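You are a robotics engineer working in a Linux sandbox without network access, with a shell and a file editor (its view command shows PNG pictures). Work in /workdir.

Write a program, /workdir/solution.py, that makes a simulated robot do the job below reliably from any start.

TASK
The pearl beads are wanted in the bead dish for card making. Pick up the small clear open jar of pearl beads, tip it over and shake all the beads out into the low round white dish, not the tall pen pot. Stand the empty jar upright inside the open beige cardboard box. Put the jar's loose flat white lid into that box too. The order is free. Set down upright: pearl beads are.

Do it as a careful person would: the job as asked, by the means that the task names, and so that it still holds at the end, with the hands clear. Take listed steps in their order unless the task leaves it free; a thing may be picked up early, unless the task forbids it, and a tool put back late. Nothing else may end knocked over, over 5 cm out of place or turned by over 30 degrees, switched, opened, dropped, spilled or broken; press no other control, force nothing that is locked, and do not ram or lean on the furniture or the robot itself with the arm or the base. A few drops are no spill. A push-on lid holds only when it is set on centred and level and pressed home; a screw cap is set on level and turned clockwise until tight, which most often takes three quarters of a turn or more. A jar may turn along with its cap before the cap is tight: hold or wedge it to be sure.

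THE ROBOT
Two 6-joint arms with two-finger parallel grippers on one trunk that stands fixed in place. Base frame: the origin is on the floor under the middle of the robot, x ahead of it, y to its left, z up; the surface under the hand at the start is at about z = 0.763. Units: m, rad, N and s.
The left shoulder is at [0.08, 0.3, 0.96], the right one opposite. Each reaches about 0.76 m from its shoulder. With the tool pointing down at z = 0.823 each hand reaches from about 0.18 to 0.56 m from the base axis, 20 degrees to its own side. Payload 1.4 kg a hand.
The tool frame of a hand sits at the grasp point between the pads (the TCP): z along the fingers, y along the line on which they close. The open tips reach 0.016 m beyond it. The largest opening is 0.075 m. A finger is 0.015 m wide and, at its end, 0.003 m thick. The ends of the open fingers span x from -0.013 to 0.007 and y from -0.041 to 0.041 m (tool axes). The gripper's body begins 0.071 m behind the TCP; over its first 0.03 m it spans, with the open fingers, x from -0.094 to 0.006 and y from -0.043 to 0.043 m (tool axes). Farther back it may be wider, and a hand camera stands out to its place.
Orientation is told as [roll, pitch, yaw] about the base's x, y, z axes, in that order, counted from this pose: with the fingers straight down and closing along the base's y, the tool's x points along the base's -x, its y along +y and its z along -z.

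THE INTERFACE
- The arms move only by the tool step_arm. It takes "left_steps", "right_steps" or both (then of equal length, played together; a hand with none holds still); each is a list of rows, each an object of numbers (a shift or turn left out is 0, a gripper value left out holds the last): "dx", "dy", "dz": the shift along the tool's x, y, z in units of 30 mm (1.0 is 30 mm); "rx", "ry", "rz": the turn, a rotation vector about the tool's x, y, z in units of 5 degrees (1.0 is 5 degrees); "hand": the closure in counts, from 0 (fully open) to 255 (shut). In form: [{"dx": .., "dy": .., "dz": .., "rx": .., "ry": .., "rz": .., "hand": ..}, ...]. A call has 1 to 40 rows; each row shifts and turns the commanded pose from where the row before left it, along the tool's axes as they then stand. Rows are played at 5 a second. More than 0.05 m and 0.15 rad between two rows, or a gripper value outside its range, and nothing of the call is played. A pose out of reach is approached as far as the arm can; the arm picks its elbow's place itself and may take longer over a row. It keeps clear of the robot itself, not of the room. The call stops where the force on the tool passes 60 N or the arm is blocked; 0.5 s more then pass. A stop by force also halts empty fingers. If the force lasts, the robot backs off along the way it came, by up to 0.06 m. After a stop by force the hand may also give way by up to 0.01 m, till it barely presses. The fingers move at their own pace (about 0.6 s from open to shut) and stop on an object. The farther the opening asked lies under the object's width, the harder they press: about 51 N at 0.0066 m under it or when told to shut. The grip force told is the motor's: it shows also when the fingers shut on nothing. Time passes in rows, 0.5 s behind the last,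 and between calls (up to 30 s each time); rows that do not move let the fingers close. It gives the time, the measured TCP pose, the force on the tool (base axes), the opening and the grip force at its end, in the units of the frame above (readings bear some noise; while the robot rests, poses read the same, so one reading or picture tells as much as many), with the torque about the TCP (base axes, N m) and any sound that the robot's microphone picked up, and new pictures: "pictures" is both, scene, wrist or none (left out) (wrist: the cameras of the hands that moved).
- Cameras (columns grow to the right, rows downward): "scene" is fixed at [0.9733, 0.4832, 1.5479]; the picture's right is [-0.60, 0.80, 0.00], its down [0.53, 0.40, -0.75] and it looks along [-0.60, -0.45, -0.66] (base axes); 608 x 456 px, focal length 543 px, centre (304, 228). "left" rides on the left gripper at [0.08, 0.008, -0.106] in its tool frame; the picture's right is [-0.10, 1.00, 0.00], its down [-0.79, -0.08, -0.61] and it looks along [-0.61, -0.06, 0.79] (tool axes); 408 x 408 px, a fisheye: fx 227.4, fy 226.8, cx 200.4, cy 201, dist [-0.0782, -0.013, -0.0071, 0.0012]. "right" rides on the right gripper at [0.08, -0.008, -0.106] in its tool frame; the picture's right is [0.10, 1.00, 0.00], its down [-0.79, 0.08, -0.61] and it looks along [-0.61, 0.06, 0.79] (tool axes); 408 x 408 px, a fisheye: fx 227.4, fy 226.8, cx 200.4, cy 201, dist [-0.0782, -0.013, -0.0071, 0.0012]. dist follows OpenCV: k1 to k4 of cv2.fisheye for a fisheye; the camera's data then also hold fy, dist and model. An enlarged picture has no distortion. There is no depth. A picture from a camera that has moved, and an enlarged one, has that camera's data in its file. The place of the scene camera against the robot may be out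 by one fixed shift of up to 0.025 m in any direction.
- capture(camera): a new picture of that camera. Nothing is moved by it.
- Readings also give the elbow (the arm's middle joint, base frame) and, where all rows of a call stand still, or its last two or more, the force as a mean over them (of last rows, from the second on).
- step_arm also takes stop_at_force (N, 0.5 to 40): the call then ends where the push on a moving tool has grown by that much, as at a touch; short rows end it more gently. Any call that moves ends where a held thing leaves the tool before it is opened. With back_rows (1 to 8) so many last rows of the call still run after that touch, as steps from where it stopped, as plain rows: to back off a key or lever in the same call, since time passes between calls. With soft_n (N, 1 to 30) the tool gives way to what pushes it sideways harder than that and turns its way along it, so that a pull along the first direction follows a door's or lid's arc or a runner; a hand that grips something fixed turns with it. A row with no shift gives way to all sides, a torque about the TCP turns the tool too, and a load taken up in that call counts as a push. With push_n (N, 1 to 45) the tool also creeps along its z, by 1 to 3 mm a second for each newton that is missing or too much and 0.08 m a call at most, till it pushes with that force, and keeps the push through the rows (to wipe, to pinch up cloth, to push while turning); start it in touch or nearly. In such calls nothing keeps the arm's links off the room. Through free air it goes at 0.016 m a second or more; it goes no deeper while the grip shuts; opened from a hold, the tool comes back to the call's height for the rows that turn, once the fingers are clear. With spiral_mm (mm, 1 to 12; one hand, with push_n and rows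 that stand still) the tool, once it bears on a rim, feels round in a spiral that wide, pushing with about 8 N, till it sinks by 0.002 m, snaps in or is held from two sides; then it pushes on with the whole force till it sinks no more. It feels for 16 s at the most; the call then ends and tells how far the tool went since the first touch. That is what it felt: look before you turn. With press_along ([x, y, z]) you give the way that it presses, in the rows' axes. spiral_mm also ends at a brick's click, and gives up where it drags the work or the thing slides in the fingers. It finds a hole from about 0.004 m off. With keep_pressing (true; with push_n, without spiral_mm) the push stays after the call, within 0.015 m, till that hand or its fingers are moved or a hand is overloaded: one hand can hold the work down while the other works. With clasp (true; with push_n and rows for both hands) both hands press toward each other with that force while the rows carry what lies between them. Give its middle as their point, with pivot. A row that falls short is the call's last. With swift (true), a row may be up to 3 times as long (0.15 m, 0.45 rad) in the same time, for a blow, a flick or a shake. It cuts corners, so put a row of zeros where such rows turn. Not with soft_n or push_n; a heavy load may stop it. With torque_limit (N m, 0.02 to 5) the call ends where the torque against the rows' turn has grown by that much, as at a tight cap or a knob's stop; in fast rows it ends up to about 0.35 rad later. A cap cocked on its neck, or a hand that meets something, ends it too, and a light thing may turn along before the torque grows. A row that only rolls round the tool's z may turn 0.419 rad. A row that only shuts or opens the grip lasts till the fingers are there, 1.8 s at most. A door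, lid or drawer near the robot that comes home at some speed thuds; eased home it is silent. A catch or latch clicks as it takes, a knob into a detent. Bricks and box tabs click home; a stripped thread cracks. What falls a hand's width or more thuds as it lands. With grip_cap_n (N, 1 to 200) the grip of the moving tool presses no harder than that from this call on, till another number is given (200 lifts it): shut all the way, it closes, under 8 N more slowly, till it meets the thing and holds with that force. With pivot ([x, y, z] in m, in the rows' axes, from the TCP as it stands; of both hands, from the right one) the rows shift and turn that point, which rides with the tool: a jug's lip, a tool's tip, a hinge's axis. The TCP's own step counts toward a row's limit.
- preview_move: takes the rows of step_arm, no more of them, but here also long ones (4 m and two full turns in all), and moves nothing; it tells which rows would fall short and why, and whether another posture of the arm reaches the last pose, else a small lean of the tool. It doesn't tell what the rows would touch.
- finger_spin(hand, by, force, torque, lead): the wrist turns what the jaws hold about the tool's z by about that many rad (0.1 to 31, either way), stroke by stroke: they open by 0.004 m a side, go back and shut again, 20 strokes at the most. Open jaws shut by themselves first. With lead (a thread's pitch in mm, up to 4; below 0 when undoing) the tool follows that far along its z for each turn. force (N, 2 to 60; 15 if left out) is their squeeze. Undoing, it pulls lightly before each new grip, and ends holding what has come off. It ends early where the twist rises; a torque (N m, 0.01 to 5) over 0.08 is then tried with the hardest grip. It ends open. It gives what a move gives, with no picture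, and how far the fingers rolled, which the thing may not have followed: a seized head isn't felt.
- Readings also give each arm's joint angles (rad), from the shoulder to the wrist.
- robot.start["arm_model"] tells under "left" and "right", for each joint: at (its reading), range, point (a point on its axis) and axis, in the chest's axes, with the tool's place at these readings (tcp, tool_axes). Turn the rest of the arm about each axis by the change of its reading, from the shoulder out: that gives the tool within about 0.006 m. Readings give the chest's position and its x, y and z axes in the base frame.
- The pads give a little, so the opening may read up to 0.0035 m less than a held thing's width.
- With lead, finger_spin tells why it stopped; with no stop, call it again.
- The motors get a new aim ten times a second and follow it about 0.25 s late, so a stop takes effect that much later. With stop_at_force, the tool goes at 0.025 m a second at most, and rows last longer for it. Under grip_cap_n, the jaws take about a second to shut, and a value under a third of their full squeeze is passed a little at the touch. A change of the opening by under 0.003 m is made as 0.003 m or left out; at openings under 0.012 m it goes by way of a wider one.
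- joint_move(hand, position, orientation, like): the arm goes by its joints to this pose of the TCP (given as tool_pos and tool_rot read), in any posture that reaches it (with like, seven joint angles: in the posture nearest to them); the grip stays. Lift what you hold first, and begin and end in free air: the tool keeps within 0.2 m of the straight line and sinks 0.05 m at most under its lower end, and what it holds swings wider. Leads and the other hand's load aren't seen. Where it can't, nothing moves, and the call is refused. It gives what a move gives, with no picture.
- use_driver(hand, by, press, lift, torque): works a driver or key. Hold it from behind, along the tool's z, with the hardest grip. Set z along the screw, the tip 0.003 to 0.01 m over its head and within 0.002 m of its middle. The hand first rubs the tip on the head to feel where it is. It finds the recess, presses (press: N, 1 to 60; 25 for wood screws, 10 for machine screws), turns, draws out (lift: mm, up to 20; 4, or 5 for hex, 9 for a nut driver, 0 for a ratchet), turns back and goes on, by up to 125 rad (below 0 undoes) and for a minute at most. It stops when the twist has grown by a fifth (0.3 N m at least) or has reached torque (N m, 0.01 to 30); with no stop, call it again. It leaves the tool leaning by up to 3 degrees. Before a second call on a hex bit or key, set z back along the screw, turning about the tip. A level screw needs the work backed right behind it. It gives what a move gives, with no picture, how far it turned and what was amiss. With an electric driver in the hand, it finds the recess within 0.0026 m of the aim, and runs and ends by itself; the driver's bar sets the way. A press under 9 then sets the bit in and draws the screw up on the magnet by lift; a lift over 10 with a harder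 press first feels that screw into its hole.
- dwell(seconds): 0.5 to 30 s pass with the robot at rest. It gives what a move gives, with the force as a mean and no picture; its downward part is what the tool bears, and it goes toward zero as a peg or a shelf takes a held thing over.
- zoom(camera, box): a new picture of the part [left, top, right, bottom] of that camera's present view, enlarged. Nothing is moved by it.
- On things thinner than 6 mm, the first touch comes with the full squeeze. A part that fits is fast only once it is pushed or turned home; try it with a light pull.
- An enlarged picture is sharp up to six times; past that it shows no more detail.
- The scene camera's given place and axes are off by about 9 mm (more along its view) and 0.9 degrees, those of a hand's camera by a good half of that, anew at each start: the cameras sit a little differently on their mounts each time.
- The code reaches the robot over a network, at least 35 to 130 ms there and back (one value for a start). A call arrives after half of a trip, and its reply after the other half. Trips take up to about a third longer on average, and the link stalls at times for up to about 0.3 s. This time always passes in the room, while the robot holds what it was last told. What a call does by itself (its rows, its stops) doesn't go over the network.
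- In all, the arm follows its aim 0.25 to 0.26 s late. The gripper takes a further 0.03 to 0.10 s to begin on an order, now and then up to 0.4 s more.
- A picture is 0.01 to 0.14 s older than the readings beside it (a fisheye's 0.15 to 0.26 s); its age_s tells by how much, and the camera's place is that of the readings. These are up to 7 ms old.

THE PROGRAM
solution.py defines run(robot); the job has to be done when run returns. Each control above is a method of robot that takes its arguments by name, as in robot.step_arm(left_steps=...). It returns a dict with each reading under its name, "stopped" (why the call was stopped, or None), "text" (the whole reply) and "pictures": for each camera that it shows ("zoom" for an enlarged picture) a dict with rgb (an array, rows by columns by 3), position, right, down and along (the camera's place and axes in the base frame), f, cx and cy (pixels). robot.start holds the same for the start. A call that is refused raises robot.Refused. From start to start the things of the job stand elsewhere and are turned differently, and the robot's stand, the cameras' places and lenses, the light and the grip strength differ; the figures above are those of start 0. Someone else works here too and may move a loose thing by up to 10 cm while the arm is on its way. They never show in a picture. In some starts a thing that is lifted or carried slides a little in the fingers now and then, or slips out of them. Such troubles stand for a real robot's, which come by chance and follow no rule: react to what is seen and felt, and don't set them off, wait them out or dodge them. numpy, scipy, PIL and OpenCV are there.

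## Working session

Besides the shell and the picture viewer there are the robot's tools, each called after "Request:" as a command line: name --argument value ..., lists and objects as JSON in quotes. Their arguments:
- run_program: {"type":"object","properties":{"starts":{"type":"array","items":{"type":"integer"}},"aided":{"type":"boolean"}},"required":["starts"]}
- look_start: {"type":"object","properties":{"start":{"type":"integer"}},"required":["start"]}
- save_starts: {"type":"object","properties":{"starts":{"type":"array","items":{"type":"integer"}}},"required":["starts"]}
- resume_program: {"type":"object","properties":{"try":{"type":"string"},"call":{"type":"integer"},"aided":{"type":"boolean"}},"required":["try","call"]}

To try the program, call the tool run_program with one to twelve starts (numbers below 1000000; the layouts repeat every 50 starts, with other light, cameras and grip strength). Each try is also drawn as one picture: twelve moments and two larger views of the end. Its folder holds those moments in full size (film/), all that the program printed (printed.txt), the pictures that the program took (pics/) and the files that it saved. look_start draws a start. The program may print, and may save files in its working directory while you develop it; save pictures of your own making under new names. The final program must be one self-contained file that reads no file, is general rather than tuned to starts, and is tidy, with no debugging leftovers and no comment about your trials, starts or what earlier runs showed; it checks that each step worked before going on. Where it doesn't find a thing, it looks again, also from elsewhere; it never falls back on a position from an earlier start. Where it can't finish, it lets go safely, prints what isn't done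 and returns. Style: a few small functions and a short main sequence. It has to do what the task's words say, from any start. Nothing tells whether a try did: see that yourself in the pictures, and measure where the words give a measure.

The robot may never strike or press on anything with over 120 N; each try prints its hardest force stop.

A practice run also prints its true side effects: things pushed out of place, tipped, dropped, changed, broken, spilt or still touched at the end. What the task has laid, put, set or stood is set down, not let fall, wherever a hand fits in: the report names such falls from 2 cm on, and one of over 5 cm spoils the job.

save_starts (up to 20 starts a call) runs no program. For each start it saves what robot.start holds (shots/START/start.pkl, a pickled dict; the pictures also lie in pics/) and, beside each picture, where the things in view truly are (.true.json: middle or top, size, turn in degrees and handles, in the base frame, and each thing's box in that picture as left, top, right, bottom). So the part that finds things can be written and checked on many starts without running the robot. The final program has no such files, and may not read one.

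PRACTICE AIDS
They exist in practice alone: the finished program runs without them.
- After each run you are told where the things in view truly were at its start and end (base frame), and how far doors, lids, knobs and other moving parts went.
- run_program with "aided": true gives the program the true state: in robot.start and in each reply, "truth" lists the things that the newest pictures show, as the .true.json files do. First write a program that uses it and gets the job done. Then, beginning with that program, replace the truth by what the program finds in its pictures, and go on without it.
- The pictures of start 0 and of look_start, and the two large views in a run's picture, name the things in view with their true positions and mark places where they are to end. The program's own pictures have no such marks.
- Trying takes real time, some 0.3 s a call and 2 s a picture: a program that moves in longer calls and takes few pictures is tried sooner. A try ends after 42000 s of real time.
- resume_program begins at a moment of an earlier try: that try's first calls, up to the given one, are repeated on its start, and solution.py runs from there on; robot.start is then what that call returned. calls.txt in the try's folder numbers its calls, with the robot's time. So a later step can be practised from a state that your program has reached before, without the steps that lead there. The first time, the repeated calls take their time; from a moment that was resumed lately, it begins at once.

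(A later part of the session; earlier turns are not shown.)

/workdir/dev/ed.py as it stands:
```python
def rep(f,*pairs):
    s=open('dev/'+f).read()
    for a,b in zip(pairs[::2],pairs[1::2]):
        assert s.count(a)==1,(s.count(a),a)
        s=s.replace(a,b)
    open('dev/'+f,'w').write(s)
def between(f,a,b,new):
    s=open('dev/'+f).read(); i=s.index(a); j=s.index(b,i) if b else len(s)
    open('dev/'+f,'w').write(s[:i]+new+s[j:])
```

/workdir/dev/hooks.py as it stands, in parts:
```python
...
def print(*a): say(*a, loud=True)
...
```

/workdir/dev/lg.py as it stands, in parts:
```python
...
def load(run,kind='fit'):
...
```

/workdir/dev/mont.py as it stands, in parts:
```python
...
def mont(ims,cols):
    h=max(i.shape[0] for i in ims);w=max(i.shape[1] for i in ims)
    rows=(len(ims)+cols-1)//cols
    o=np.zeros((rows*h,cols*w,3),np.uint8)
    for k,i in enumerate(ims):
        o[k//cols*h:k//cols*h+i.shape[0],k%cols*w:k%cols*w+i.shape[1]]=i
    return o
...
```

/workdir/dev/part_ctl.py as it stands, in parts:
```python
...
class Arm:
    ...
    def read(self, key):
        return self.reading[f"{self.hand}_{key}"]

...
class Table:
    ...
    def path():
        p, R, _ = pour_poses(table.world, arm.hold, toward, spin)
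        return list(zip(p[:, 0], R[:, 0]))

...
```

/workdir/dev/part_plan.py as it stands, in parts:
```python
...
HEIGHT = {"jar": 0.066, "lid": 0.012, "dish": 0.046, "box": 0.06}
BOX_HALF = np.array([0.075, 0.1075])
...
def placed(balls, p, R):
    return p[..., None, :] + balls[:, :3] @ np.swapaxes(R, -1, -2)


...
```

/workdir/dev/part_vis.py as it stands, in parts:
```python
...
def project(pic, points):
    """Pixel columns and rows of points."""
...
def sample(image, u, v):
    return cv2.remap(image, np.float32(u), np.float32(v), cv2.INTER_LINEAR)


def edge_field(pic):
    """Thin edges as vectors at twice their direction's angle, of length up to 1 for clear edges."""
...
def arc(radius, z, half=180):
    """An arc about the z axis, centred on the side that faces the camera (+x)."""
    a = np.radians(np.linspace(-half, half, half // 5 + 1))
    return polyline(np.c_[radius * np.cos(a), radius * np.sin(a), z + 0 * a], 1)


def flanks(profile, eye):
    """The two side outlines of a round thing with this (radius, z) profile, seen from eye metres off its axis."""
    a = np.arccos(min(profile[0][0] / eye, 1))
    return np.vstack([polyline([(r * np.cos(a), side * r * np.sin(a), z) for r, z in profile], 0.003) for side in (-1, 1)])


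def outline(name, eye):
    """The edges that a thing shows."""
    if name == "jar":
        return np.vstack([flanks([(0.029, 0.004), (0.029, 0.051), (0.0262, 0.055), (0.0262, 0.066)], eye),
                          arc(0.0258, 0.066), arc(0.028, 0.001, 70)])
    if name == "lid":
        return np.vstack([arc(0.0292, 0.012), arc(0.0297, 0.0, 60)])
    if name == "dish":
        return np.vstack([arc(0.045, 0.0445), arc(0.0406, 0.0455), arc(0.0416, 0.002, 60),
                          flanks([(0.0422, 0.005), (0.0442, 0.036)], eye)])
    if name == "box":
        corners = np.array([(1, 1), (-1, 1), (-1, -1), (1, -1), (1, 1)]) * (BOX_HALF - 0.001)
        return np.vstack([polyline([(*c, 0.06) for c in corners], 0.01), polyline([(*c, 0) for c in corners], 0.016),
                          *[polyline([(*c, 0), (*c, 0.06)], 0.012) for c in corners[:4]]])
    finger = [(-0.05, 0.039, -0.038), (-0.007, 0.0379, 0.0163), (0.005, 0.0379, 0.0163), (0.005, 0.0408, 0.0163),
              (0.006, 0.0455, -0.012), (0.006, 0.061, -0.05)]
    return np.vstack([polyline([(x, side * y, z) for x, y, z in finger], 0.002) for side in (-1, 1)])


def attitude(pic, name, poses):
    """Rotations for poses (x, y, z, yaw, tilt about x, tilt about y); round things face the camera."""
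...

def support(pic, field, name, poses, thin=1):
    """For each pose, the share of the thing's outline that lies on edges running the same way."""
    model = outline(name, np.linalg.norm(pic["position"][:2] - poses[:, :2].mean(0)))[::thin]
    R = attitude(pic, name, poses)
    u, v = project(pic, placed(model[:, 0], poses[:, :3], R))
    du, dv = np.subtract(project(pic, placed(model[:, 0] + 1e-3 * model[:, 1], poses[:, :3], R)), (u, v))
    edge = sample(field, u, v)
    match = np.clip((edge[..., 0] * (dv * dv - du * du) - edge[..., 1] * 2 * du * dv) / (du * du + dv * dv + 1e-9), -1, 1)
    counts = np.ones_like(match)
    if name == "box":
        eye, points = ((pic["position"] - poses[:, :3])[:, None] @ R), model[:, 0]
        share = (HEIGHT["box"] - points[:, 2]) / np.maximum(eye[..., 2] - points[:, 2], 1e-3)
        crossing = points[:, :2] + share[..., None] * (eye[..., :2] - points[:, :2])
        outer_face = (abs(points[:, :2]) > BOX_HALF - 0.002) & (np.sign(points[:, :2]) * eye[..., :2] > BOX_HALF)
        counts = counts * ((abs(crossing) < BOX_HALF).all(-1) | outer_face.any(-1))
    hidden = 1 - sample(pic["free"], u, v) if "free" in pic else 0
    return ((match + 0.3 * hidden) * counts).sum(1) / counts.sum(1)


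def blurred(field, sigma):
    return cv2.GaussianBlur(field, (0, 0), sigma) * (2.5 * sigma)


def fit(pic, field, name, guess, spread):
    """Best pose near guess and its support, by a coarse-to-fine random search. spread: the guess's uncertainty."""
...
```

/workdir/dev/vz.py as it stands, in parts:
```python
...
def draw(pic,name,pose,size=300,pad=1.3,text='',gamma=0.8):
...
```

```bash
cd /workdir && cat dev/hooks.py dev/ed.py dev/lg.py dev/vz.py dev/su.sh dev/mv.py dev/sp.py dev/tp2.py
```

```text
# ================= development hooks
import pickle, traceback, time, sys
LOG, LINES, ARMS, LIPS = [], [], [], []
STATE = dict(truth={}, reading=None, call=0)
_NAMES = {'pearl beads jar': 'jar', 'bead dish': 'dish', 'jar lid': 'lid', 'card box': 'box'}
np.set_printoptions(precision=3, suppress=True, linewidth=200)
_print = print
def say(*a, loud=False):
    line = f"#{STATE['call']} " + ' '.join(str(x) for x in a); LINES.append(('! ' if loud else '  ') + line)
    if loud: _print(line[:150])
def print(*a): say(*a, loud=True)
def mm(v): return np.round(np.asarray(v, float) * 1000).astype(int).tolist()
def true_place(n):
    t = STATE['truth'].get(n)
    return t and np.array([*t['centre'][:2], t['foot_top_z'][0]])
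class _Spy:
    def __init__(s, r): s._r = r; s.start = r.start; s.Refused = r.Refused; s._note(r.start)
    def _note(s, r):
        if 'left_tool_pos' in r: STATE['reading'] = {k: v for k, v in r.items() if k not in ('pictures', 'text', 'truth')}
        for t in r.get('truth', []):
            if t['name'] in _NAMES and 'centre' in t:
                n = _NAMES[t['name']]; old = STATE['truth'].get(n); STATE['truth'][n] = t
                if old and np.linalg.norm(np.subtract(old['centre'], t['centre'])) > 0.0025 and not any(a.held == n for a in ARMS):
                    say('[truth]', n, 'moved by', mm(np.subtract(t['centre'], old['centre'])), 'tilt', t.get('tilt'))
    def __getattr__(s, k):
        f = getattr(s._r, k)
        def g(*a, **kw):
            r = f(*a, **kw); STATE['call'] += 1; s._note(r)
            if r.get('stopped') and 'stop_at_force' not in kw: say('[stopped]', r['stopped'])
            for line in r.get('text', '').split('\n'):
                if 'sound' in line or 'heard' in line or 'micro' in line or 'short' in line: say('[text]', line[:200])
            if k == 'step_arm': LOG.append(dict(kind='move', id=STATE['call'], reading=STATE['reading'], kw=kw))
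            if 'pictures' in r and r['pictures'] and k in ('capture', 'zoom'):
                for p in r['pictures'].values(): p['id'] = STATE['call']; LOG.append(dict(kind='pic', pic=dict(p), id=STATE['call'], reading=STATE['reading'], truth=dict(STATE['truth']), holds={a.hand: a.hold for a in ARMS if a.held}))
            return r
        return g
def wrap(owner, name):
    def deco(g):
        old = owner[name] if isinstance(owner, dict) else getattr(owner, name)
        new = lambda *a, **k: g(old, *a, **k)
        owner.__setitem__(name, new) if isinstance(owner, dict) else setattr(owner, name, new)
    return deco
G = globals()
@wrap(Arm, '__init__')
def _(old, s, *a): old(s, *a); ARMS.append(s)
def callers():
    return [f.name for f in traceback.extract_stack() if f.name not in ('_', '<lambda>', '<genexpr>', '<listcomp>', 'callers')][::-1]
@wrap(G, 'fit')
def _(old, pic, field, name, guess, spread):
    pose, share = old(pic, field, name, guess, spread); who = callers()[:3]
    LOG.append(dict(kind='fit', who=who[0], by=who, id=pic.get('id'), cam={k: v for k, v in pic.items() if k not in ('rgb', 'free')}, free=np.packbits(pic['free'] > 0.5) if 'free' in pic else None,
                    name=name, guess=np.array(guess), spread=spread, pose=pose, share=share, truth=dict(STATE['truth']), reading=STATE['reading']))
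    if who[0] != 'survey':
        t = true_place(name); off = f'off {mm(pose[:3] - t)}' if t is not None and who[0] in ('close_up', 'sight') else ''
        say('<'.join(who), name, f'{share:.2f} d={mm((pose - guess)[:3])} {np.round(pose[3:], 1)}', off)
    return pose, share
@wrap(Arm, 'fingers')
def _(old, s, o):
    old(s, o); say(f"t={s.reading['time_s']} fingers {s.hand} {o} w={s.read('grip_width')} F={s.read('contact_force')}")
@wrap(Arm, 'follow')
def _(old, s, poses, **k):
    room = joint_room(s.hand, np.array([p for p, R in poses]), np.array([R for p, R in poses]))
    if room.min() < -0.02 and 'stop_at_force' not in k: say('[reach]', '<'.join(callers()[:3]), s.hand, np.round(room.min(), 2), 'end', np.round(room[-1], 2))
    z = s.pose()[0][2]; r = old(s, poses, **k)
    if 'pour' in callers()[:2] and s.held == 'jar' and STATE['truth']:
        j, d, ax = STATE['truth']['jar'], STATE['truth']['dish'], s.held_frame()[1][:, 2]; a = np.radians(j['tilt']); u = ax * [1, 1, 0] / (np.hypot(*ax[:2]) + 1e-9)
        lip = np.subtract(j['centre'], d['centre']) + 0.033 * (u * np.sin(a) + UP * np.cos(a)) + 0.025 * (u * np.cos(a) - UP * np.sin(a)) - 0.023 * UP
        if j['tilt'] > 85: LIPS.append((j['tilt'], *mm([lip @ u, lip @ np.cross(UP, u), lip[2]])))
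    if 'stop_at_force' in k: say('lower dz', mm(s.pose()[0][2] - z), 'stopped' if not r else 'free', 'F', s.read('contact_force'), 'true foot', true_place(s.held), STATE['truth'].get(s.held, {}).get('tilt'))
    return r
for _n in ('plan_grip', 'plan_put'):
    @wrap(G, _n)
    def _(old, *a, _n=_n):
        r = old(*a); say(_n, [x for x in a if isinstance(x, str)], mm(r[0]), *r[1:]); return r
@wrap(G, 'pour')
def _(old, arm, table, shake):
    say('POUR', arm.hand, shake, plan_pour(arm.hand, table.world, arm.hold))
    try: return old(arm, table, shake)
    finally: say('LIPS', [min(LIPS, key=lambda l: abs(l[0] - t)) for t in (95, 110, 120, 130)] if LIPS else '', LIPS[-1:]); LIPS.clear()
@wrap(G, 'bead_likeness')
def _(old, pic):
    r = old(pic); say('bead likeness', round(float(r), 2)); LOG.append(dict(kind='bead', id=pic['id'], cam={k: v for k, v in pic.items() if k not in ('rgb', 'free')}, value=r)); return r
@wrap(G, 'run')
def _(old, robot):
    spy = _Spy(robot)
    try: old(spy); spy.capture(camera='scene')
    except Exception: _print(traceback.format_exc()[-900:]); LINES.append(traceback.format_exc())
    for e in LOG:
        if e['kind'] == 'pic': e['pic']['rgb'] = cv2.imencode('.png', e['pic']['rgb'])[1]
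    pickle.dump(LOG, open('log.pkl', 'wb')); open('detail.txt', 'w').write('\n'.join(LINES) + '\n')
def rep(f,*pairs):
    s=open('dev/'+f).read()
    for a,b in zip(pairs[::2],pairs[1::2]):
        assert s.count(a)==1,(s.count(a),a)
        s=s.replace(a,b)
    open('dev/'+f,'w').write(s)
def between(f,a,b,new):
    s=open('dev/'+f).read(); i=s.index(a); j=s.index(b,i) if b else len(s)
    open('dev/'+f,'w').write(s[:i]+new+s[j:])
exec(open('dev/vz.py').read())
np.set_printoptions(precision=3, suppress=True, linewidth=200)
def load(run,kind='fit'):
    L=pickle.load(open(run+'/log.pkl','rb')); pics={}; fits=[]
    for e in L:
        e['run']=run.split('/')[-1]
        if e['kind']=='pic': e['pic']['rgb']=cv2.imdecode(e['pic']['rgb'],1); pics[e['id']]=e
        elif e['kind']==kind:
            if 'cam' in e:
                rgb=pics[e['id']]['pic']['rgb']; e['pic']={**e['cam'],'rgb':rgb}
                if e.get('free') is not None: e['pic']['free']=np.float32(np.unpackbits(e['free'])[:rgb[...,0].size].reshape(rgb.shape[:2]))
            fits.append(e)
    return pics,fits
import sys,json,pickle,time; sys.path.insert(0,'dev')
exec(open('dev/part_plan.py').read()+open('dev/part_vis.py').read())
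from mont import mont
from tp import true_world,NAMES
def tool(r,h): return np.array(r[h+'_tool_pos']), Rotation.from_euler('xyz',r[h+'_tool_rot']).as_matrix()@FINGERS_DOWN
def draw(pic,name,pose,size=300,pad=1.3,text='',gamma=0.8):
    model=outline(name,np.linalg.norm(pic['position'][:2]-pose[:2]))
    u,v=project(pic,placed(model[:,0],pose[:3],attitude(pic,name,pose[None])[0]))
    cu,cv_=(u.min()+u.max())/2,(v.min()+v.max())/2; h=max(np.ptp(u),np.ptp(v))/2*pad; k=size/2/h
    M=np.array([[k,0,size/2-k*cu],[0,k,size/2-k*cv_]])
    im=cv2.warpAffine(((pic['rgb'][...,::-1]/255.)**gamma*255).astype(np.uint8),M,(size,size),flags=cv2.INTER_CUBIC)
    for a,b in zip(u,v): cv2.circle(im,(int((k*a+M[0,2])*8),int((k*b+M[1,2])*8)),8,(0,0,255),-1,cv2.LINE_AA,3)
    cv2.putText(im,text,(3,14),0,0.45,(0,255,0),1); return im
# short summary of runs
for r in "$@"; do echo "== $r"; grep -h '^!\|truth\]\|stopped\]\|reach\]\|text\]\|LIPS\|likeness\|lower\|plan_grip\|Error' $r/detail.txt | sed 's/ F \[[^]]*\]//; s/true foot //' | cut -c1-135; done
exec(open('dev/lg.py').read())
# usage: mv.py run from to
_,M=load(sys.argv[1],'move')
for e in M:
    if int(sys.argv[2])<=e['id']<=int(sys.argv[3]):
        h='left' if 'left_steps' in e['kw'] else 'right'; r=e['reading']; rows=e['kw'][h+'_steps']; p,R=tool(r,h)
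        cmd=R@np.array([sum(x.get(k,0) for x in rows) for k in ('dx','dy','dz')])*30
        print(e['id'],h[0],r['time_s'],len(rows),'cmd',np.round(cmd,1),'pos',np.round(p*1000,1),'rot',np.round(np.degrees(r[h+'_tool_rot']),1),'F',r[h+'_contact_force'],str(r['stopped'])[:90])
exec(open('dev/lg.py').read())
# final scene picture with specks that were not there at the first survey; usage: sp.py runs...
ims=[]
for run in sys.argv[1:]:
    pics,_=load(run); S=[e['pic'] for e in pics.values() if e['pic']['rgb'].shape==(456,608,3) and abs(e['pic']['cx']-304)<30 and e['pic']['f']<900]
    def speck(p):
        g=np.log(p['rgb'].mean(2,dtype=np.float32)+10); g=cv2.GaussianBlur(g,(0,0),0.8); return g-cv2.medianBlur(np.uint8(g*40),11)/40.-0.0125
    a,b=speck(S[0]),speck(S[-1]); d=cv2.GaussianBlur(abs(b),(0,0),1.2)-cv2.dilate(cv2.GaussianBlur(abs(a),(0,0),1.2),np.ones((5,5)))
    n,lab,st,cen=cv2.connectedComponentsWithStats(np.uint8(d>0.022)); im=S[-1]['rgb'][...,::-1].copy(); k=0
    busy=cv2.GaussianBlur(np.float32(abs(b)>0.05),(0,0),7)
    for (x,y,w,h,ar),c in zip(st[1:],cen[1:]):
        if 2<ar<60 and max(w,h)<10 and busy[int(c[1]),int(c[0])]<0.12: cv2.circle(im,(int(c[0]),int(c[1])),11,(0,0,255),1); k+=1
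    cv2.putText(im,run[5:],(5,20),0,0.6,(0,255,255),2); ims.append(im if len(sys.argv)<8 else cv2.resize(im,None,fx=0.8,fy=0.8,interpolation=cv2.INTER_AREA)); print(run,k,end='; ')
cv2.imwrite('dev/out/s.png',mont(ims,3 if len(ims)<7 else 4))
import sys; sys.path.insert(0,'dev')
from tp import *
def sim(s):
    W=true_world(s); spots=spots_between(W); t0=time.time(); o=f'{s:2d}'; full=True
    for k in range(7):
        name='lid' if not in_box('lid',W) else 'jar'
        if name=='jar' and in_box('jar',W): break
        m,h,l=plan_grip(name,W,spots,full); o+=f' | {name} {h[0]}{LEANS[l]} {m*1000:.0f}'
        if name=='jar' and full:
            pm,tw,sp=plan_pour(h,W,grip_pose('jar',np.zeros(3),0,LEANS[l]))
            if LEANS[l]==POUR_LEAN and pm>0:
                lip=pour_poses(W,grip_pose('jar',np.zeros(3),0,57),tw,sp)[2][:,0]
                full=False; o+=f' POUR {pm*1000:.0f} tw{tw} sp{(sp+180)%360-180:.0f} lip{np.round((lip[[18,22,26]]-0.046)*1000).astype(int)}'
        m,spot,hd=plan_put(h,l,name,W,spots,full); W[name]=np.r_[spot,0]
        o+=f" {'box' if in_box(name,W) else 'tab'} {m*1000:.0f}"
    return o+' %.0fs'%(time.time()-t0)
if __name__=='__main__':
    from multiprocessing import Pool
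    for o in Pool(2).imap(sim,[int(a) for a in sys.argv[1:]] or range(40)): print(o)
```

```bash
cd /workdir && grep -n "dish" runs/010_start*/detail.txt runs/009_start*/detail.txt | grep sight | cut -c1-170; cat dev/q1.py dev/q2.py dev/q3.py | head -80; ls shots | head -50 | tr '\n' ' '
```

```text
runs/010_start11/detail.txt:36:  #77 sight<home_in<pour dish 0.79 d=[-20, 8, -5] [0.  4.5 2.1] off [-14, 8, -2]
runs/010_start2/detail.txt:67:  #102 sight<home_in<pour dish 0.70 d=[-2, 2, 2] [0.  1.4 1.9] off [5, 2, 7]
runs/010_start2/detail.txt:77:  #133 sight<home_in<pour dish 0.78 d=[0, 15, 0] [0.  2.4 2.2] off [6, 2, 6]
runs/010_start27/detail.txt:52:  #100 sight<home_in<pour dish 0.73 d=[-7, -5, 3] [0.  2.6 1.3] off [-6, 2, -1]
runs/010_start32/detail.txt:62:  #106 sight<home_in<pour dish 0.77 d=[-12, 2, 5] [0. 1. 3.] off [-2, 3, -3]
runs/010_start5/detail.txt:49:  #96 sight<home_in<pour dish 0.77 d=[-8, 3, -1] [0.  2.8 2.3] off [-4, -1, -2]
runs/010_start5/detail.txt:57:  #128 sight<home_in<pour dish 0.78 d=[-5, 7, 3] [0.  3.2 2. ] off [-4, 0, -2]
runs/010_start7/detail.txt:58:  #90 sight<home_in<pour dish 0.67 d=[-17, -15, -27] [0.  2.7 0.2] off [0, 5, -39]
runs/010_start7/detail.txt:74:  #124 sight<home_in<pour dish 0.67 d=[2, 11, 18] [ 0.   5.4 -0.8] off [4, 10, -23]
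runs/009_start0/detail.txt:40:  #72 sight<home_in<pour dish 0.78 d=[-8, 5, 10] [0.  2.6 2.5] off [-2, 5, 6]
runs/009_start1/detail.txt:48:  #86 sight<home_in<pour dish 0.82 d=[-2, 10, -1] [0.  1.5 1.8] off [0, -2, 9]
exec(open('dev/lg.py').read())
for run in sys.argv[1:]:
    pics,fits=load(run); print(run)
    gp,gR=grip_pose('jar',np.zeros(3),0,57)
    for i,e in pics.items():
        if 'dist' not in e['pic']: continue
        r=e['reading']
        if r['left_grip_width']>0.06: continue
        p,R=tool(r,'left'); F=R@gR.T; foot=p-F@gp; c=foot+0.033*F[:,2]; t=e['truth']['jar']
        print(i,'tilt bel %.0f true'%np.degrees(np.arccos(F[2,2])),t['tilt'],'bel-true centre',np.round((c-t['centre'])*1000),'dish',e['truth']['dish']['centre'],'jar-dish',np.round(np.subtract(t['centre'],e['truth']['dish']['centre'])*1000))
exec(open('dev/lg.py').read())
ims=[]
for run in sys.argv[1:]:
    for e in load(run)[1]:
        if e['who']=='check_hold' and e['name']=='jar':
            print(e['run'],e['id'],round(e['share'],2),np.round(e['pose'][:3]*1000,1),np.round(e['pose'][4:],1), np.round(e['pic']['position']*1000))
            if len(ims)<20:
                ims.append(draw(e['pic'],'jar',e['pose'],300,1.3,f"{e['run'][9:]}#{e['id']} {e['share']:.2f}",0.6))
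                f=np.linalg.norm(edge_field(e['pic']),axis=2); ims.append(draw({**e['pic'],'rgb':np.dstack([np.uint8(255*f)]*3)},'jar',e['pose'],300,1.3))
cv2.imwrite('dev/out/a.png',mont(ims,6))
import sys,glob
exec(open('dev/lg.py').read())
rs=np.arange(0.028,0.0485,0.00025); zs=np.arange(-0.002,0.05,0.0005); a=np.radians(np.arange(0,360,6))
acc={k:np.zeros((2,len(zs),len(rs))) for k in ('wrist','scene')}; zooms=[]
for run in sorted(glob.glob('runs/0*')):
    if run<'runs/006' or run[5:8] in('007','008'): continue
    for e in load(run)[1]:
        if e['name']!='dish' or e['who'] not in('sight','close_up') or e['share']<(0.69 if e['who']=='sight' and run>'runs/009' else 0.62): continue
        pic=e['pic']; pose=e['pose'].copy()
        if run<'runs/010': pose[:3]=pic['position']+(pose[:3]+0.045*UP-pic['position'])*1.016-0.0455*UP
        k='wrist' if e['who']=='sight' and run>'runs/009' else 'scene'
        if e['who']=='close_up' and len(zooms)<3 and run>'runs/010' and e['id']<12: zooms.append(draw(pic,'dish',pose,416,1.2))
        R=attitude(pic,'dish',pose[None])[0]; F=blurred(edge_field(pic),0.8); eye=(pic['position']-pose[:3])@R
        Z,Rr,A=np.meshgrid(zs,rs,a,indexing='ij'); P=np.stack([Rr*np.cos(A),Rr*np.sin(A),Z],-1); T=np.stack([-np.sin(A),np.cos(A),0*A],-1)
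        sh=(0.046-P[...,2])/(eye[2]-P[...,2]); X=P[...,:2]+sh[...,None]*(eye[:2]-P[...,:2])
        vis=(np.hypot(X[...,0],X[...,1])<0.040)&(Rr<0.042)|(Z>0.042)|((Rr>0.040)&(P[...,:2]@eye[:2]>Rr**2))
        u,v=project(pic,pose[:3]+P@R.T); u2,v2=project(pic,pose[:3]+(P+1e-3*T)@R.T); du,dv=u2-u,v2-v
        ed=sample(F,u.reshape(-1,len(a)),v.reshape(-1,len(a))).reshape(u.shape+(2,)); m=(ed[...,0]*(dv*dv-du*du)-ed[...,1]*2*du*dv)/(du*du+dv*dv)
        if 'free' in pic: vis=vis*sample(pic['free'],u.reshape(-1,len(a)),v.reshape(-1,len(a))).reshape(u.shape)
        acc[k][0]+=(m*vis).sum(-1); acc[k][1]+=vis.sum(-1)
ims=[]
for k,(s,n) in acc.items():
    h=s/(n+0.1*n.max()); im=cv2.applyColorMap(np.uint8(np.clip(h/h.max(),0,1)*255),cv2.COLORMAP_JET); im=cv2.resize(im[::-1],None,fx=4,fy=4,interpolation=cv2.INTER_NEAREST); ims.append(im)
    pk=(h==cv2.dilate(h,np.ones((7,5))))&(h>0.25); print(k,[(round(rs[j]*1000,1),round(zs[i]*1000,1),round(h[i,j],2)) for i,j in zip(*np.nonzero(pk))])
cv2.imwrite('dev/out/a.png',mont(ims+zooms,5))
0 1 10 11 12 13 14 15 16 17 18 19 2 20 21 22 23 24 25 26 27 28 29 3 30 31 32 33 34 35 36 37 38 39 4 5 6 7 8 9 
```

```bash
cd /workdir && cat runs/010_start5/detail.txt | cut -c1-170
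```

```text
  #1 calibrate<run<<module> fingers 0.81 d=[-4, -3, 8] [0. 0. 0.] 
  #2 calibrate<run<<module> fingers 0.86 d=[1, -4, -3] [0. 0. 0.] 
  #8 close_up<survey<look_around box 0.78 d=[-3, -7, -7] [142.7   0.    0. ] off [14, -14, -12]
  #9 close_up<survey<look_around dish 0.76 d=[-6, -6, -12] [0. 0. 0.] off [17, -13, -12]
  #10 close_up<survey<look_around jar 0.70 d=[-7, -11, -13] [0. 0. 0.] off [15, -12, -11]
  #11 close_up<survey<look_around lid 0.84 d=[-7, -10, -14] [0. 0. 0.] off [16, -12, -11]
  #11 plan_grip ['lid'] 16 right 6
  #15 sight<home_in<pick lid 0.92 d=[-28, 17, -1] [0.  4.7 0.9] off [-4, 14, 3]
  #20 sight<home_in<pick lid 0.70 d=[2, 0, 0] [0.  4.4 0. ] off [0, 4, 1]
  #22 sight<home_in<pick lid 0.80 d=[0, 4, 0] [0.  5.7 1.3] off [0, 5, 1]
  #27 t=34.1 fingers right 0 w=0.0581 F=[0.5, 1.5, 2.6]
  #30 check_hold<pick<next_step lid 0.62 d=[0, -1, 1] [0.  3.  0.8] 
  #30 check_hold<pick<next_step lid 0.60 d=[-1, -1, 1] [0.  2.5 0.9] 
  #30 plan_put ['right', 'lid'] 16 [ 0.571 -0.108  0.758] -39.43460664884724
  #32 check_hold<put<next_step lid 0.60 d=[0, -1, 1] [ 0.   2.6 -0.2] 
  #32 check_hold<put<next_step lid 0.63 d=[-8, -1, 4] [ 0.   1.3 -3. ] 
  #33 sight<home_in<put box 0.77 d=[1, -1, -9] [139.5   4.3  -0.5] off [-2, 6, -8]
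  #33 plan_put ['right', 'lid'] 16 [ 0.57  -0.122  0.754] -40.762211180241806
  #40 lower dz -6 stopped F [-4.2, -2.7, -0.9] true foot [ 0.565 -0.12   0.775] 1
  #41 lower dz 0 stopped F [-3.3, -2.7, -0.1] true foot [ 0.565 -0.12   0.776] 1
  #42 lower dz 0 stopped F [-0.8, -1.1, 0.2] true foot [ 0.565 -0.12   0.776] 1
! #42 Trouble: the lid does not come to rest where it should
  #44 t=57.6 fingers left 0.075 w=0.0749 F=[0.6, 0.1, -0.9]
  #51 close_up<survey<look_around dish 0.76 d=[-6, -6, -12] [0. 0. 0.] off [17, -13, -12]
  #52 close_up<survey<look_around jar 0.70 d=[-8, -11, -13] [0. 0. 0.] off [14, -14, -12]
  #52 plan_put ['right', 'lid'] 16 [ 0.57  -0.122  0.754] -40.762211180241806
  #54 check_hold<put<next_step lid 0.63 d=[1, -1, 0] [0.  2.7 0.4] 
  #54 check_hold<put<next_step lid 0.64 d=[-4, -2, 4] [ 0.   1.  -5.3] 
  #55 sight<home_in<put box 0.76 d=[1, 14, -4] [139.9   4.4  -0.4] off [-2, 9, -7]
  #55 plan_put ['right', 'lid'] 16 [ 0.571 -0.119  0.754] -40.45230539864892
  #60 lower dz -10 stopped F [3.5, 2.1, 0.2] true foot [ 0.565 -0.117  0.766] 1
  #61 [truth] lid moved by [0, 0, -7] tilt 0
  #61 t=87.4 fingers right 0.069 w=0.069 F=[2.5, 2.1, -1.7]
  #63 t=91.7 fingers right 0.075 w=0.0749 F=[2.9, 1.1, -1.3]
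  #67 sight<home_in<check_box box 0.83 d=[4, 8, 3] [139.4   3.3   0.3] off [1, 6, 0]
  #68 sight<check_box<next_step lid 0.76 d=[-9, 6, -6] [ 0.   1.9 -1.7] off [0, 4, 0]
  #73 close_up<survey<look_around dish 0.76 d=[-6, -6, -12] [0. 0. 0.] off [17, -13, -12]
  #74 close_up<survey<look_around jar 0.70 d=[-7, -11, -12] [0. 0. 0.] off [15, -13, -11]
  #74 plan_grip ['jar'] 16 left 8
  #77 sight<home_in<pick jar 0.69 d=[-5, -5, -2] [ 0.  -2.7  2.4] off [-1, -10, -2]
  #82 sight<home_in<pick jar 0.62 d=[-5, -2, 0] [ 0.  -2.6  2.6] off [0, -4, -1]
  #85 sight<home_in<pick jar 0.58 d=[-4, -2, 1] [ 0.  -2.5  0.8] off [0, -2, -1]
  #88 t=123.5 fingers left 0 w=0.0561 F=[0.0, 0.7, 1.8]
  #91 check_hold<pick<next_step jar 0.53 d=[1, -1, 0] [ 0.  -1.3  0.1] 
  #91 check_hold<pick<next_step jar 0.53 d=[1, -1, 0] [ 0.  -1.3  0. ] 
  #91 POUR left 0.01 (np.float64(0.019719395653000314), np.int64(276), np.float64(-344.6504520030986))
  #95 check_hold<pour<next_step jar 0.51 d=[1, -2, 0] [ 0.  -1.7 -0.3] 
  #95 check_hold<pour<next_step jar 0.53 d=[5, -1, 1] [ 0.  -1.2 -0.1] 
  #96 sight<home_in<pour dish 0.77 d=[-8, 3, -1] [0.  2.8 2.3] off [-4, -1, -2]
  #121 check_hold<pour<next_step jar 0.48 d=[1, 0, 0] [ 0.  -0.1  0. ] 
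  #121 check_hold<pour<next_step jar 0.48 d=[3, 0, 0] [ 0.  -0.3 -0.8] 
  #122 bead likeness 0.79
  #123 LIPS [(95, -4, 1, 16), (110, -7, 1, 16), (121, -8, 3, 27), (130, -8, 2, 31)] [(130, -6, 3, 32)]
  #123 POUR left 0.013 (np.float64(0.019750955672769417), np.int64(276), np.float64(-345.12002774037717))
  #127 check_hold<pour<next_step jar 0.50 d=[1, -1, 0] [ 0.  -1.4 -0.3] 
  #127 check_hold<pour<next_step jar 0.52 d=[5, -1, 1] [ 0.  -0.9  0.3] 
  #128 sight<home_in<pour dish 0.78 d=[-5, 7, 3] [0.  3.2 2. ] off [-4, 0, -2]
  #153 check_hold<pour<next_step jar 0.51 d=[2, 0, 0] [ 0.  -0.  -0.2] 
  #153 check_hold<pour<next_step jar 0.52 d=[3, -1, 0] [ 0.  -0.2 -1. ] 
  #154 bead likeness 0.22
  #155 LIPS [(96, -6, 0, 14), (111, -6, 1, 17), (120, -8, 1, 27), (130, -8, 1, 29)] [(130, -8, 2, 32)]
  #155 plan_put ['left', 'jar'] 10 [0.472 0.156 0.751] -19.21122643414531
  #162 lower dz -8 stopped F [0.7, 0.6, -0.1] true foot [0.471 0.157 0.774] 0
  #163 [truth] jar moved by [0, 2, -18] tilt 0
  #163 t=220.0 fingers left 0.069 w=0.0686 F=[1.3, -0.3, -1.8]
  #165 t=224.5 fingers left 0.075 w=0.0749 F=[-0.6, -0.6, -1.9]
  #166 sight<home_in<put jar 0.78 d=[0, -5, -20] [ 0.  -1.7  1.1] off [1, -8, -3]
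  #170 close_up<survey<look_around dish 0.73 d=[-6, -6, -12] [0. 0. 0.] off [16, -14, -13]
  #171 close_up<survey<look_around jar 0.73 d=[-5, -7, -10] [0. 0. 0.] off [16, -12, -10]
  #171 plan_grip ['jar'] 9 right 4
  #173 [truth] jar moved by [-36, 63, 0] tilt 0
  #174 sight<home_in<pick jar 0.31 d=[-40, 79, 13] [ 0.   0.9 -2.3] off [-3, 11, -12]
  #174 sight<search<home_in jar 0.70 d=[-10, -28, 33] [0.  0.7 2.4] off [-3, 14, 8]
  #174 sight<search<home_in jar 0.71 d=[-1, 1, 34] [0.  1.9 2.7] off [-4, 13, 9]
  #174 sight<search<home_in jar 0.26 d=[2, -1, -17] [ 0.   2.9 -2.4] off [69, 32, -42]
  #174 sight<search<home_in jar 0.24 d=[5, 10, -3] [ 0.   1.3 -1.2] off [62, 17, -28]
! #174 Trouble: the jar stands elsewhere
  #176 t=244.0 fingers left 0.075 w=0.0749 F=[-2.0, -1.6, -0.8]
  #178 t=246.5 fingers right 0.075 w=0.0749 F=[-5.7, -7.0, -1.2]
  #183 close_up<survey<look_around dish 0.75 d=[-6, -6, -11] [0. 0. 0.] off [16, -14, -13]
  #184 close_up<survey<look_around jar 0.74 d=[-6, -7, -11] [0. 0. 0.] off [17, -12, -11]
  #184 plan_grip ['jar'] 7 right 6
  #187 sight<home_in<pick jar 0.71 d=[-14, 4, 1] [0.  3.6 3.3] off [-12, 13, 6]
  #190 sight<home_in<pick jar 0.72 d=[-4, 4, 1] [0.  3.8 3.8] off [-7, 7, 6]
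  #193 sight<home_in<pick jar 0.65 d=[-4, 4, 2] [0.  4.9 3. ] off [-5, 5, 8]
  #196 t=274.0 fingers right 0 w=0.0571 F=[2.2, 2.7, 1.5]
  #199 check_hold<pick<next_step jar 0.43 d=[0, 1, -1] [ 0.   0.5 -1.4] 
  #199 check_hold<pick<next_step jar 0.46 d=[3, 1, -1] [ 0.   0.7 -7.2] 
  #199 plan_put ['right', 'jar'] 8 [ 0.507 -0.158  0.765] 53.60175121682376
  #201 check_hold<put<next_step jar 0.43 d=[1, 1, -1] [ 0.   0.1 -1.3] 
  #201 check_hold<put<next_step jar 0.50 d=[4, 1, -2] [ 0.   0.7 -4. ] 
  #202 sight<home_in<put box 0.60 d=[7, -3, 2] [140.8   3.8   1.1] off [0, 4, 10]
  #202 plan_put ['right', 'jar'] 8 [ 0.519 -0.172  0.761] 51.549074205215916
  #208 lower dz -16 stopped F [-0.9, 0.8, -0.5] true foot [ 0.523 -0.171  0.76 ] 1
  #209 t=298.3 fingers right 0.069 w=0.069 F=[2.1, -0.3, -1.3]
  #210 [truth] jar moved by [-3, 0, 0] tilt 0
  #212 t=303.8 fingers right 0.075 w=0.0749 F=[-0.3, 1.0, -1.9]
  #216 sight<home_in<check_box box 0.77 d=[-4, 14, -4] [139.9   3.8  -0.3] off [0, 7, 0]
  #217 sight<check_box<next_step lid 0.70 d=[6, 7, 4] [ 0.   1.8 -1. ] off [-1, 6, 1]
  #217 sight<check_box<next_step jar 0.74 d=[1, 4, -3] [0.  3.8 1.4] off [-3, 10, -2]
! #218 Not done: []
```

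```bash
cd /workdir && cat > dev/q4.py <<'E'
exec(open('dev/lg.py').read())
import glob
ims=[]
for run in sorted(glob.glob('runs/009*')+glob.glob('runs/010*')):
    for e in load(run)[1]:
        if e['name']=='dish' and e['who']=='sight':
            im=((e['pic']['rgb'][...,::-1]/255.)**0.8*255).astype(np.uint8).copy()
            im[e['pic']['free']<0.5]//=2
            cv2.putText(im,f"{e['run'][4:]}#{e['id']} {e['share']:.2f}",(3,14),0,0.45,(0,255,0),1)
            if e['id']<120: ims.append(im)
cv2.imwrite('dev/out/a.png',mont(ims,4))
E
python dev/q4.py
```

```text
(no output)
```

View /workdir/dev/out/a.png

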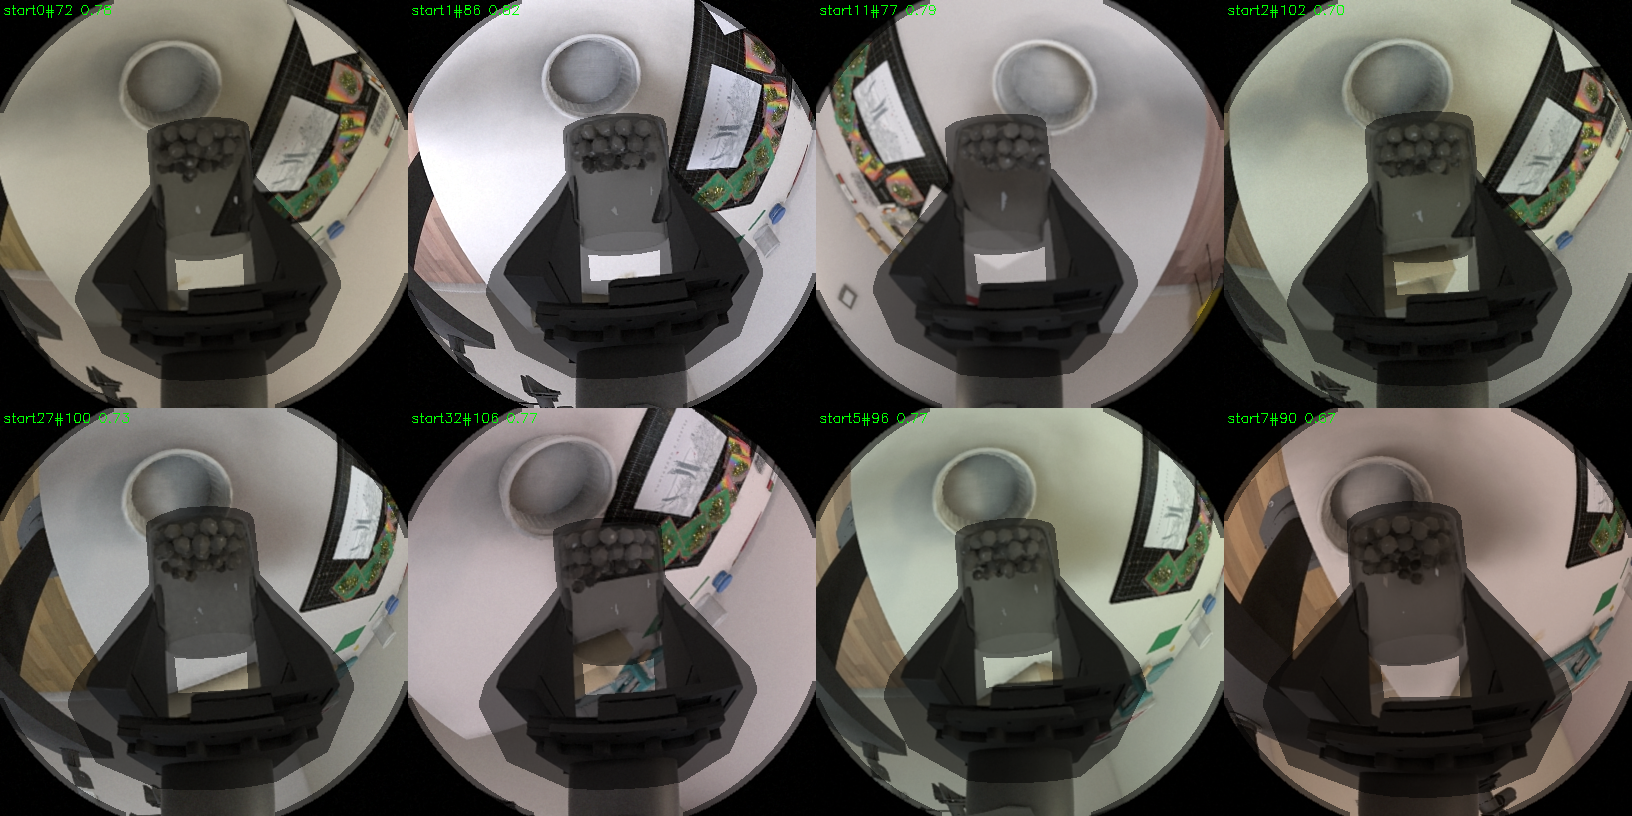

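```bash
cd /workdir && cat > dev/tmp.py <<'E'
import sys; sys.path.insert(0,'dev')
from ed import *
rep('part_vis.py',
'''        return np.vstack([arc(0.045, 0.0445), arc(0.0406, 0.0455), arc(0.0416, 0.002, 60),
                          flanks([(0.0422, 0.005), (0.0442, 0.036)], eye)])''',
'''        return np.vstack([arc(0.0447, 0.0445), arc(0.0405, 0.0457), arc(0.0385, 0.0365), arc(0.0365, 0.01),
                          arc(0.0428, 0.001, 60), flanks([(0.0425, 0.005), (0.0442, 0.036)], eye)])''')
between('part_vis.py','def support(','def blurred(','''def in_view(name, points, eye):
    """Which points of a thing are not hidden by its own walls, for each place of the eye in the thing's frame."""
    share = (HEIGHT[name] - points[:, 2]) / np.maximum(eye[..., 2] - points[:, 2], 1e-3)
    crossing = points[:, :2] + share[..., None] * (eye[..., :2] - points[:, :2])
    if name == "box":
        outer_face = (abs(points[:, :2]) > BOX_HALF - 0.002) & (np.sign(points[:, :2]) * eye[..., :2] > BOX_HALF)
        return (abs(crossing) < BOX_HALF).all(-1) | outer_face.any(-1)
    inner, off_axis = np.linalg.norm(points[:, :2], axis=1) < 0.04, np.linalg.norm(crossing, axis=-1)
    return (points[:, 2] > 0.04) | np.where(inner, off_axis < 0.0395, off_axis > 0.046)


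def support(pic, field, name, poses, thin=1):
    """For each pose, the share of the thing's outline that lies on edges running the same way."""
    model = outline(name, np.linalg.norm(pic["position"][:2] - poses[:, :2].mean(0)))[::thin]
    R = attitude(pic, name, poses)
    u, v = project(pic, placed(model[:, 0], poses[:, :3], R))
    du, dv = np.subtract(project(pic, placed(model[:, 0] + 1e-3 * model[:, 1], poses[:, :3], R)), (u, v))
    edge = sample(field, u, v)
    match = np.clip((edge[..., 0] * (dv * dv - du * du) - edge[..., 1] * 2 * du * dv) / (du * du + dv * dv + 1e-9), -1, 1)
    if "free" in pic:
        match += 0.3 * (1 - sample(pic["free"], u, v))
    if name in ("box", "dish"):
        return np.average(match, 1, in_view(name, model[:, 0], (pic["position"] - poses[:, :3])[:, None] @ R))
    return match.mean(1)


''')
E
python dev/tmp.py; cat > dev/q4.py <<'E'
exec(open('dev/lg.py').read())
import glob
ims=[]
for run in sorted(glob.glob('runs/009*')+glob.glob('runs/010*')):
    for e in load(run)[1]:
        if e['name']=='dish' and e['who']=='sight':
            pic=e['pic']; F=edge_field(pic); t=e['truth']['dish']; t=np.r_[t['centre'][:2],t['foot_top_z'][0]]
            out=[]
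            for dz in (0,-0.02,0.02):
                g=e['guess'].copy(); g[2]+=dz
                pose,s=fit(pic,F,'dish',g,e['spread']); out.append(f"{s:.2f} {np.round((pose[:3]-t)*1000).astype(int)} {np.round(pose[4:],1)}")
                if dz==0: ims.append(draw(pic,'dish',pose,300,1.2,f"{e['run'][4:]} {s:.2f}"))
            print(e['run'][4:],e['id'],f"old {e['share']:.2f}",np.round((e['pose'][:3]-t)*1000).astype(int),'|',' | '.join(out))
cv2.imwrite('dev/out/a.png',mont(ims,6))
E
python dev/q4.py
```

```text
start0 72 old 0.78 [-2  5  6] | 0.65 [-2  4  2] [1.6 2.1] | 0.65 [-1  4  2] [1.6 2.1] | 0.65 [-2  4  2] [1.7 2.2]
start1 86 old 0.82 [ 0 -2  9] | 0.74 [ 2 -4  5] [-0.3 -0.4] | 0.75 [ 2 -4  5] [-0.5 -0.6] | 0.74 [ 2 -4  5] [-0.3 -0.5]
start11 77 old 0.79 [-14   8  -2] | 0.72 [-12   7  -2] [ 3.6 -0.7] | 0.72 [-12   7  -2] [ 3.7 -0.7] | 0.72 [-12   7  -2] [ 3.6 -0.7]
start2 102 old 0.70 [5 2 7] | 0.58 [6 2 5] [ 0.8 -0.1] | 0.58 [6 2 5] [ 1.5 -0.3] | 0.58 [6 2 5] [0.5 0.1]
start2 133 old 0.78 [6 2 6] | 0.67 [8 1 5] [ 0.  -0.2] | 0.67 [8 1 5] [ 0.2 -0.3] | 0.67 [8 1 5] [ 0.5 -0.5]
start27 100 old 0.73 [-6  2 -1] | 0.58 [-5  0 -1] [-0.4 -0.2] | 0.58 [-5  0 -1] [-0.4 -0.1] | 0.58 [-5  0  0] [-0.4 -0.1]
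start32 106 old 0.77 [-2  3 -3] | 0.68 [-1  4 -3] [1.7 2.4] | 0.68 [-1  4 -3] [1.6 2.4] | 0.68 [-1  4 -3] [1.7 2.4]
start5 96 old 0.77 [-4 -1 -2] | 0.66 [-4 -3 -1] [-0.9  3. ] | 0.66 [-4 -3 -1] [-0.7  2.8] | 0.66 [-4 -3 -1] [-0.8  2.9]
start5 128 old 0.78 [-4  0 -2] | 0.60 [-5 -2 -2] [1.2 3. ] | 0.60 [-5 -2 -2] [1.3 2.9] | 0.61 [-5 -2 -2] [1.4 2.8]
start7 90 old 0.67 [  0   5 -39] | 0.53 [  1   5 -16] [-0.8 -3.8] | 0.54 [ -1   5 -30] [-0.5 -0.7] | 0.57 [-6  9  0] [0.7 2.8]
start7 124 old 0.67 [  4  10 -23] | 0.50 [  3   7 -31] [-1.   1.8] | 0.47 [ -3  10 -55] [ 0.4 -1.2] | 0.60 [-5  8 -4] [2.2 3.9]
```

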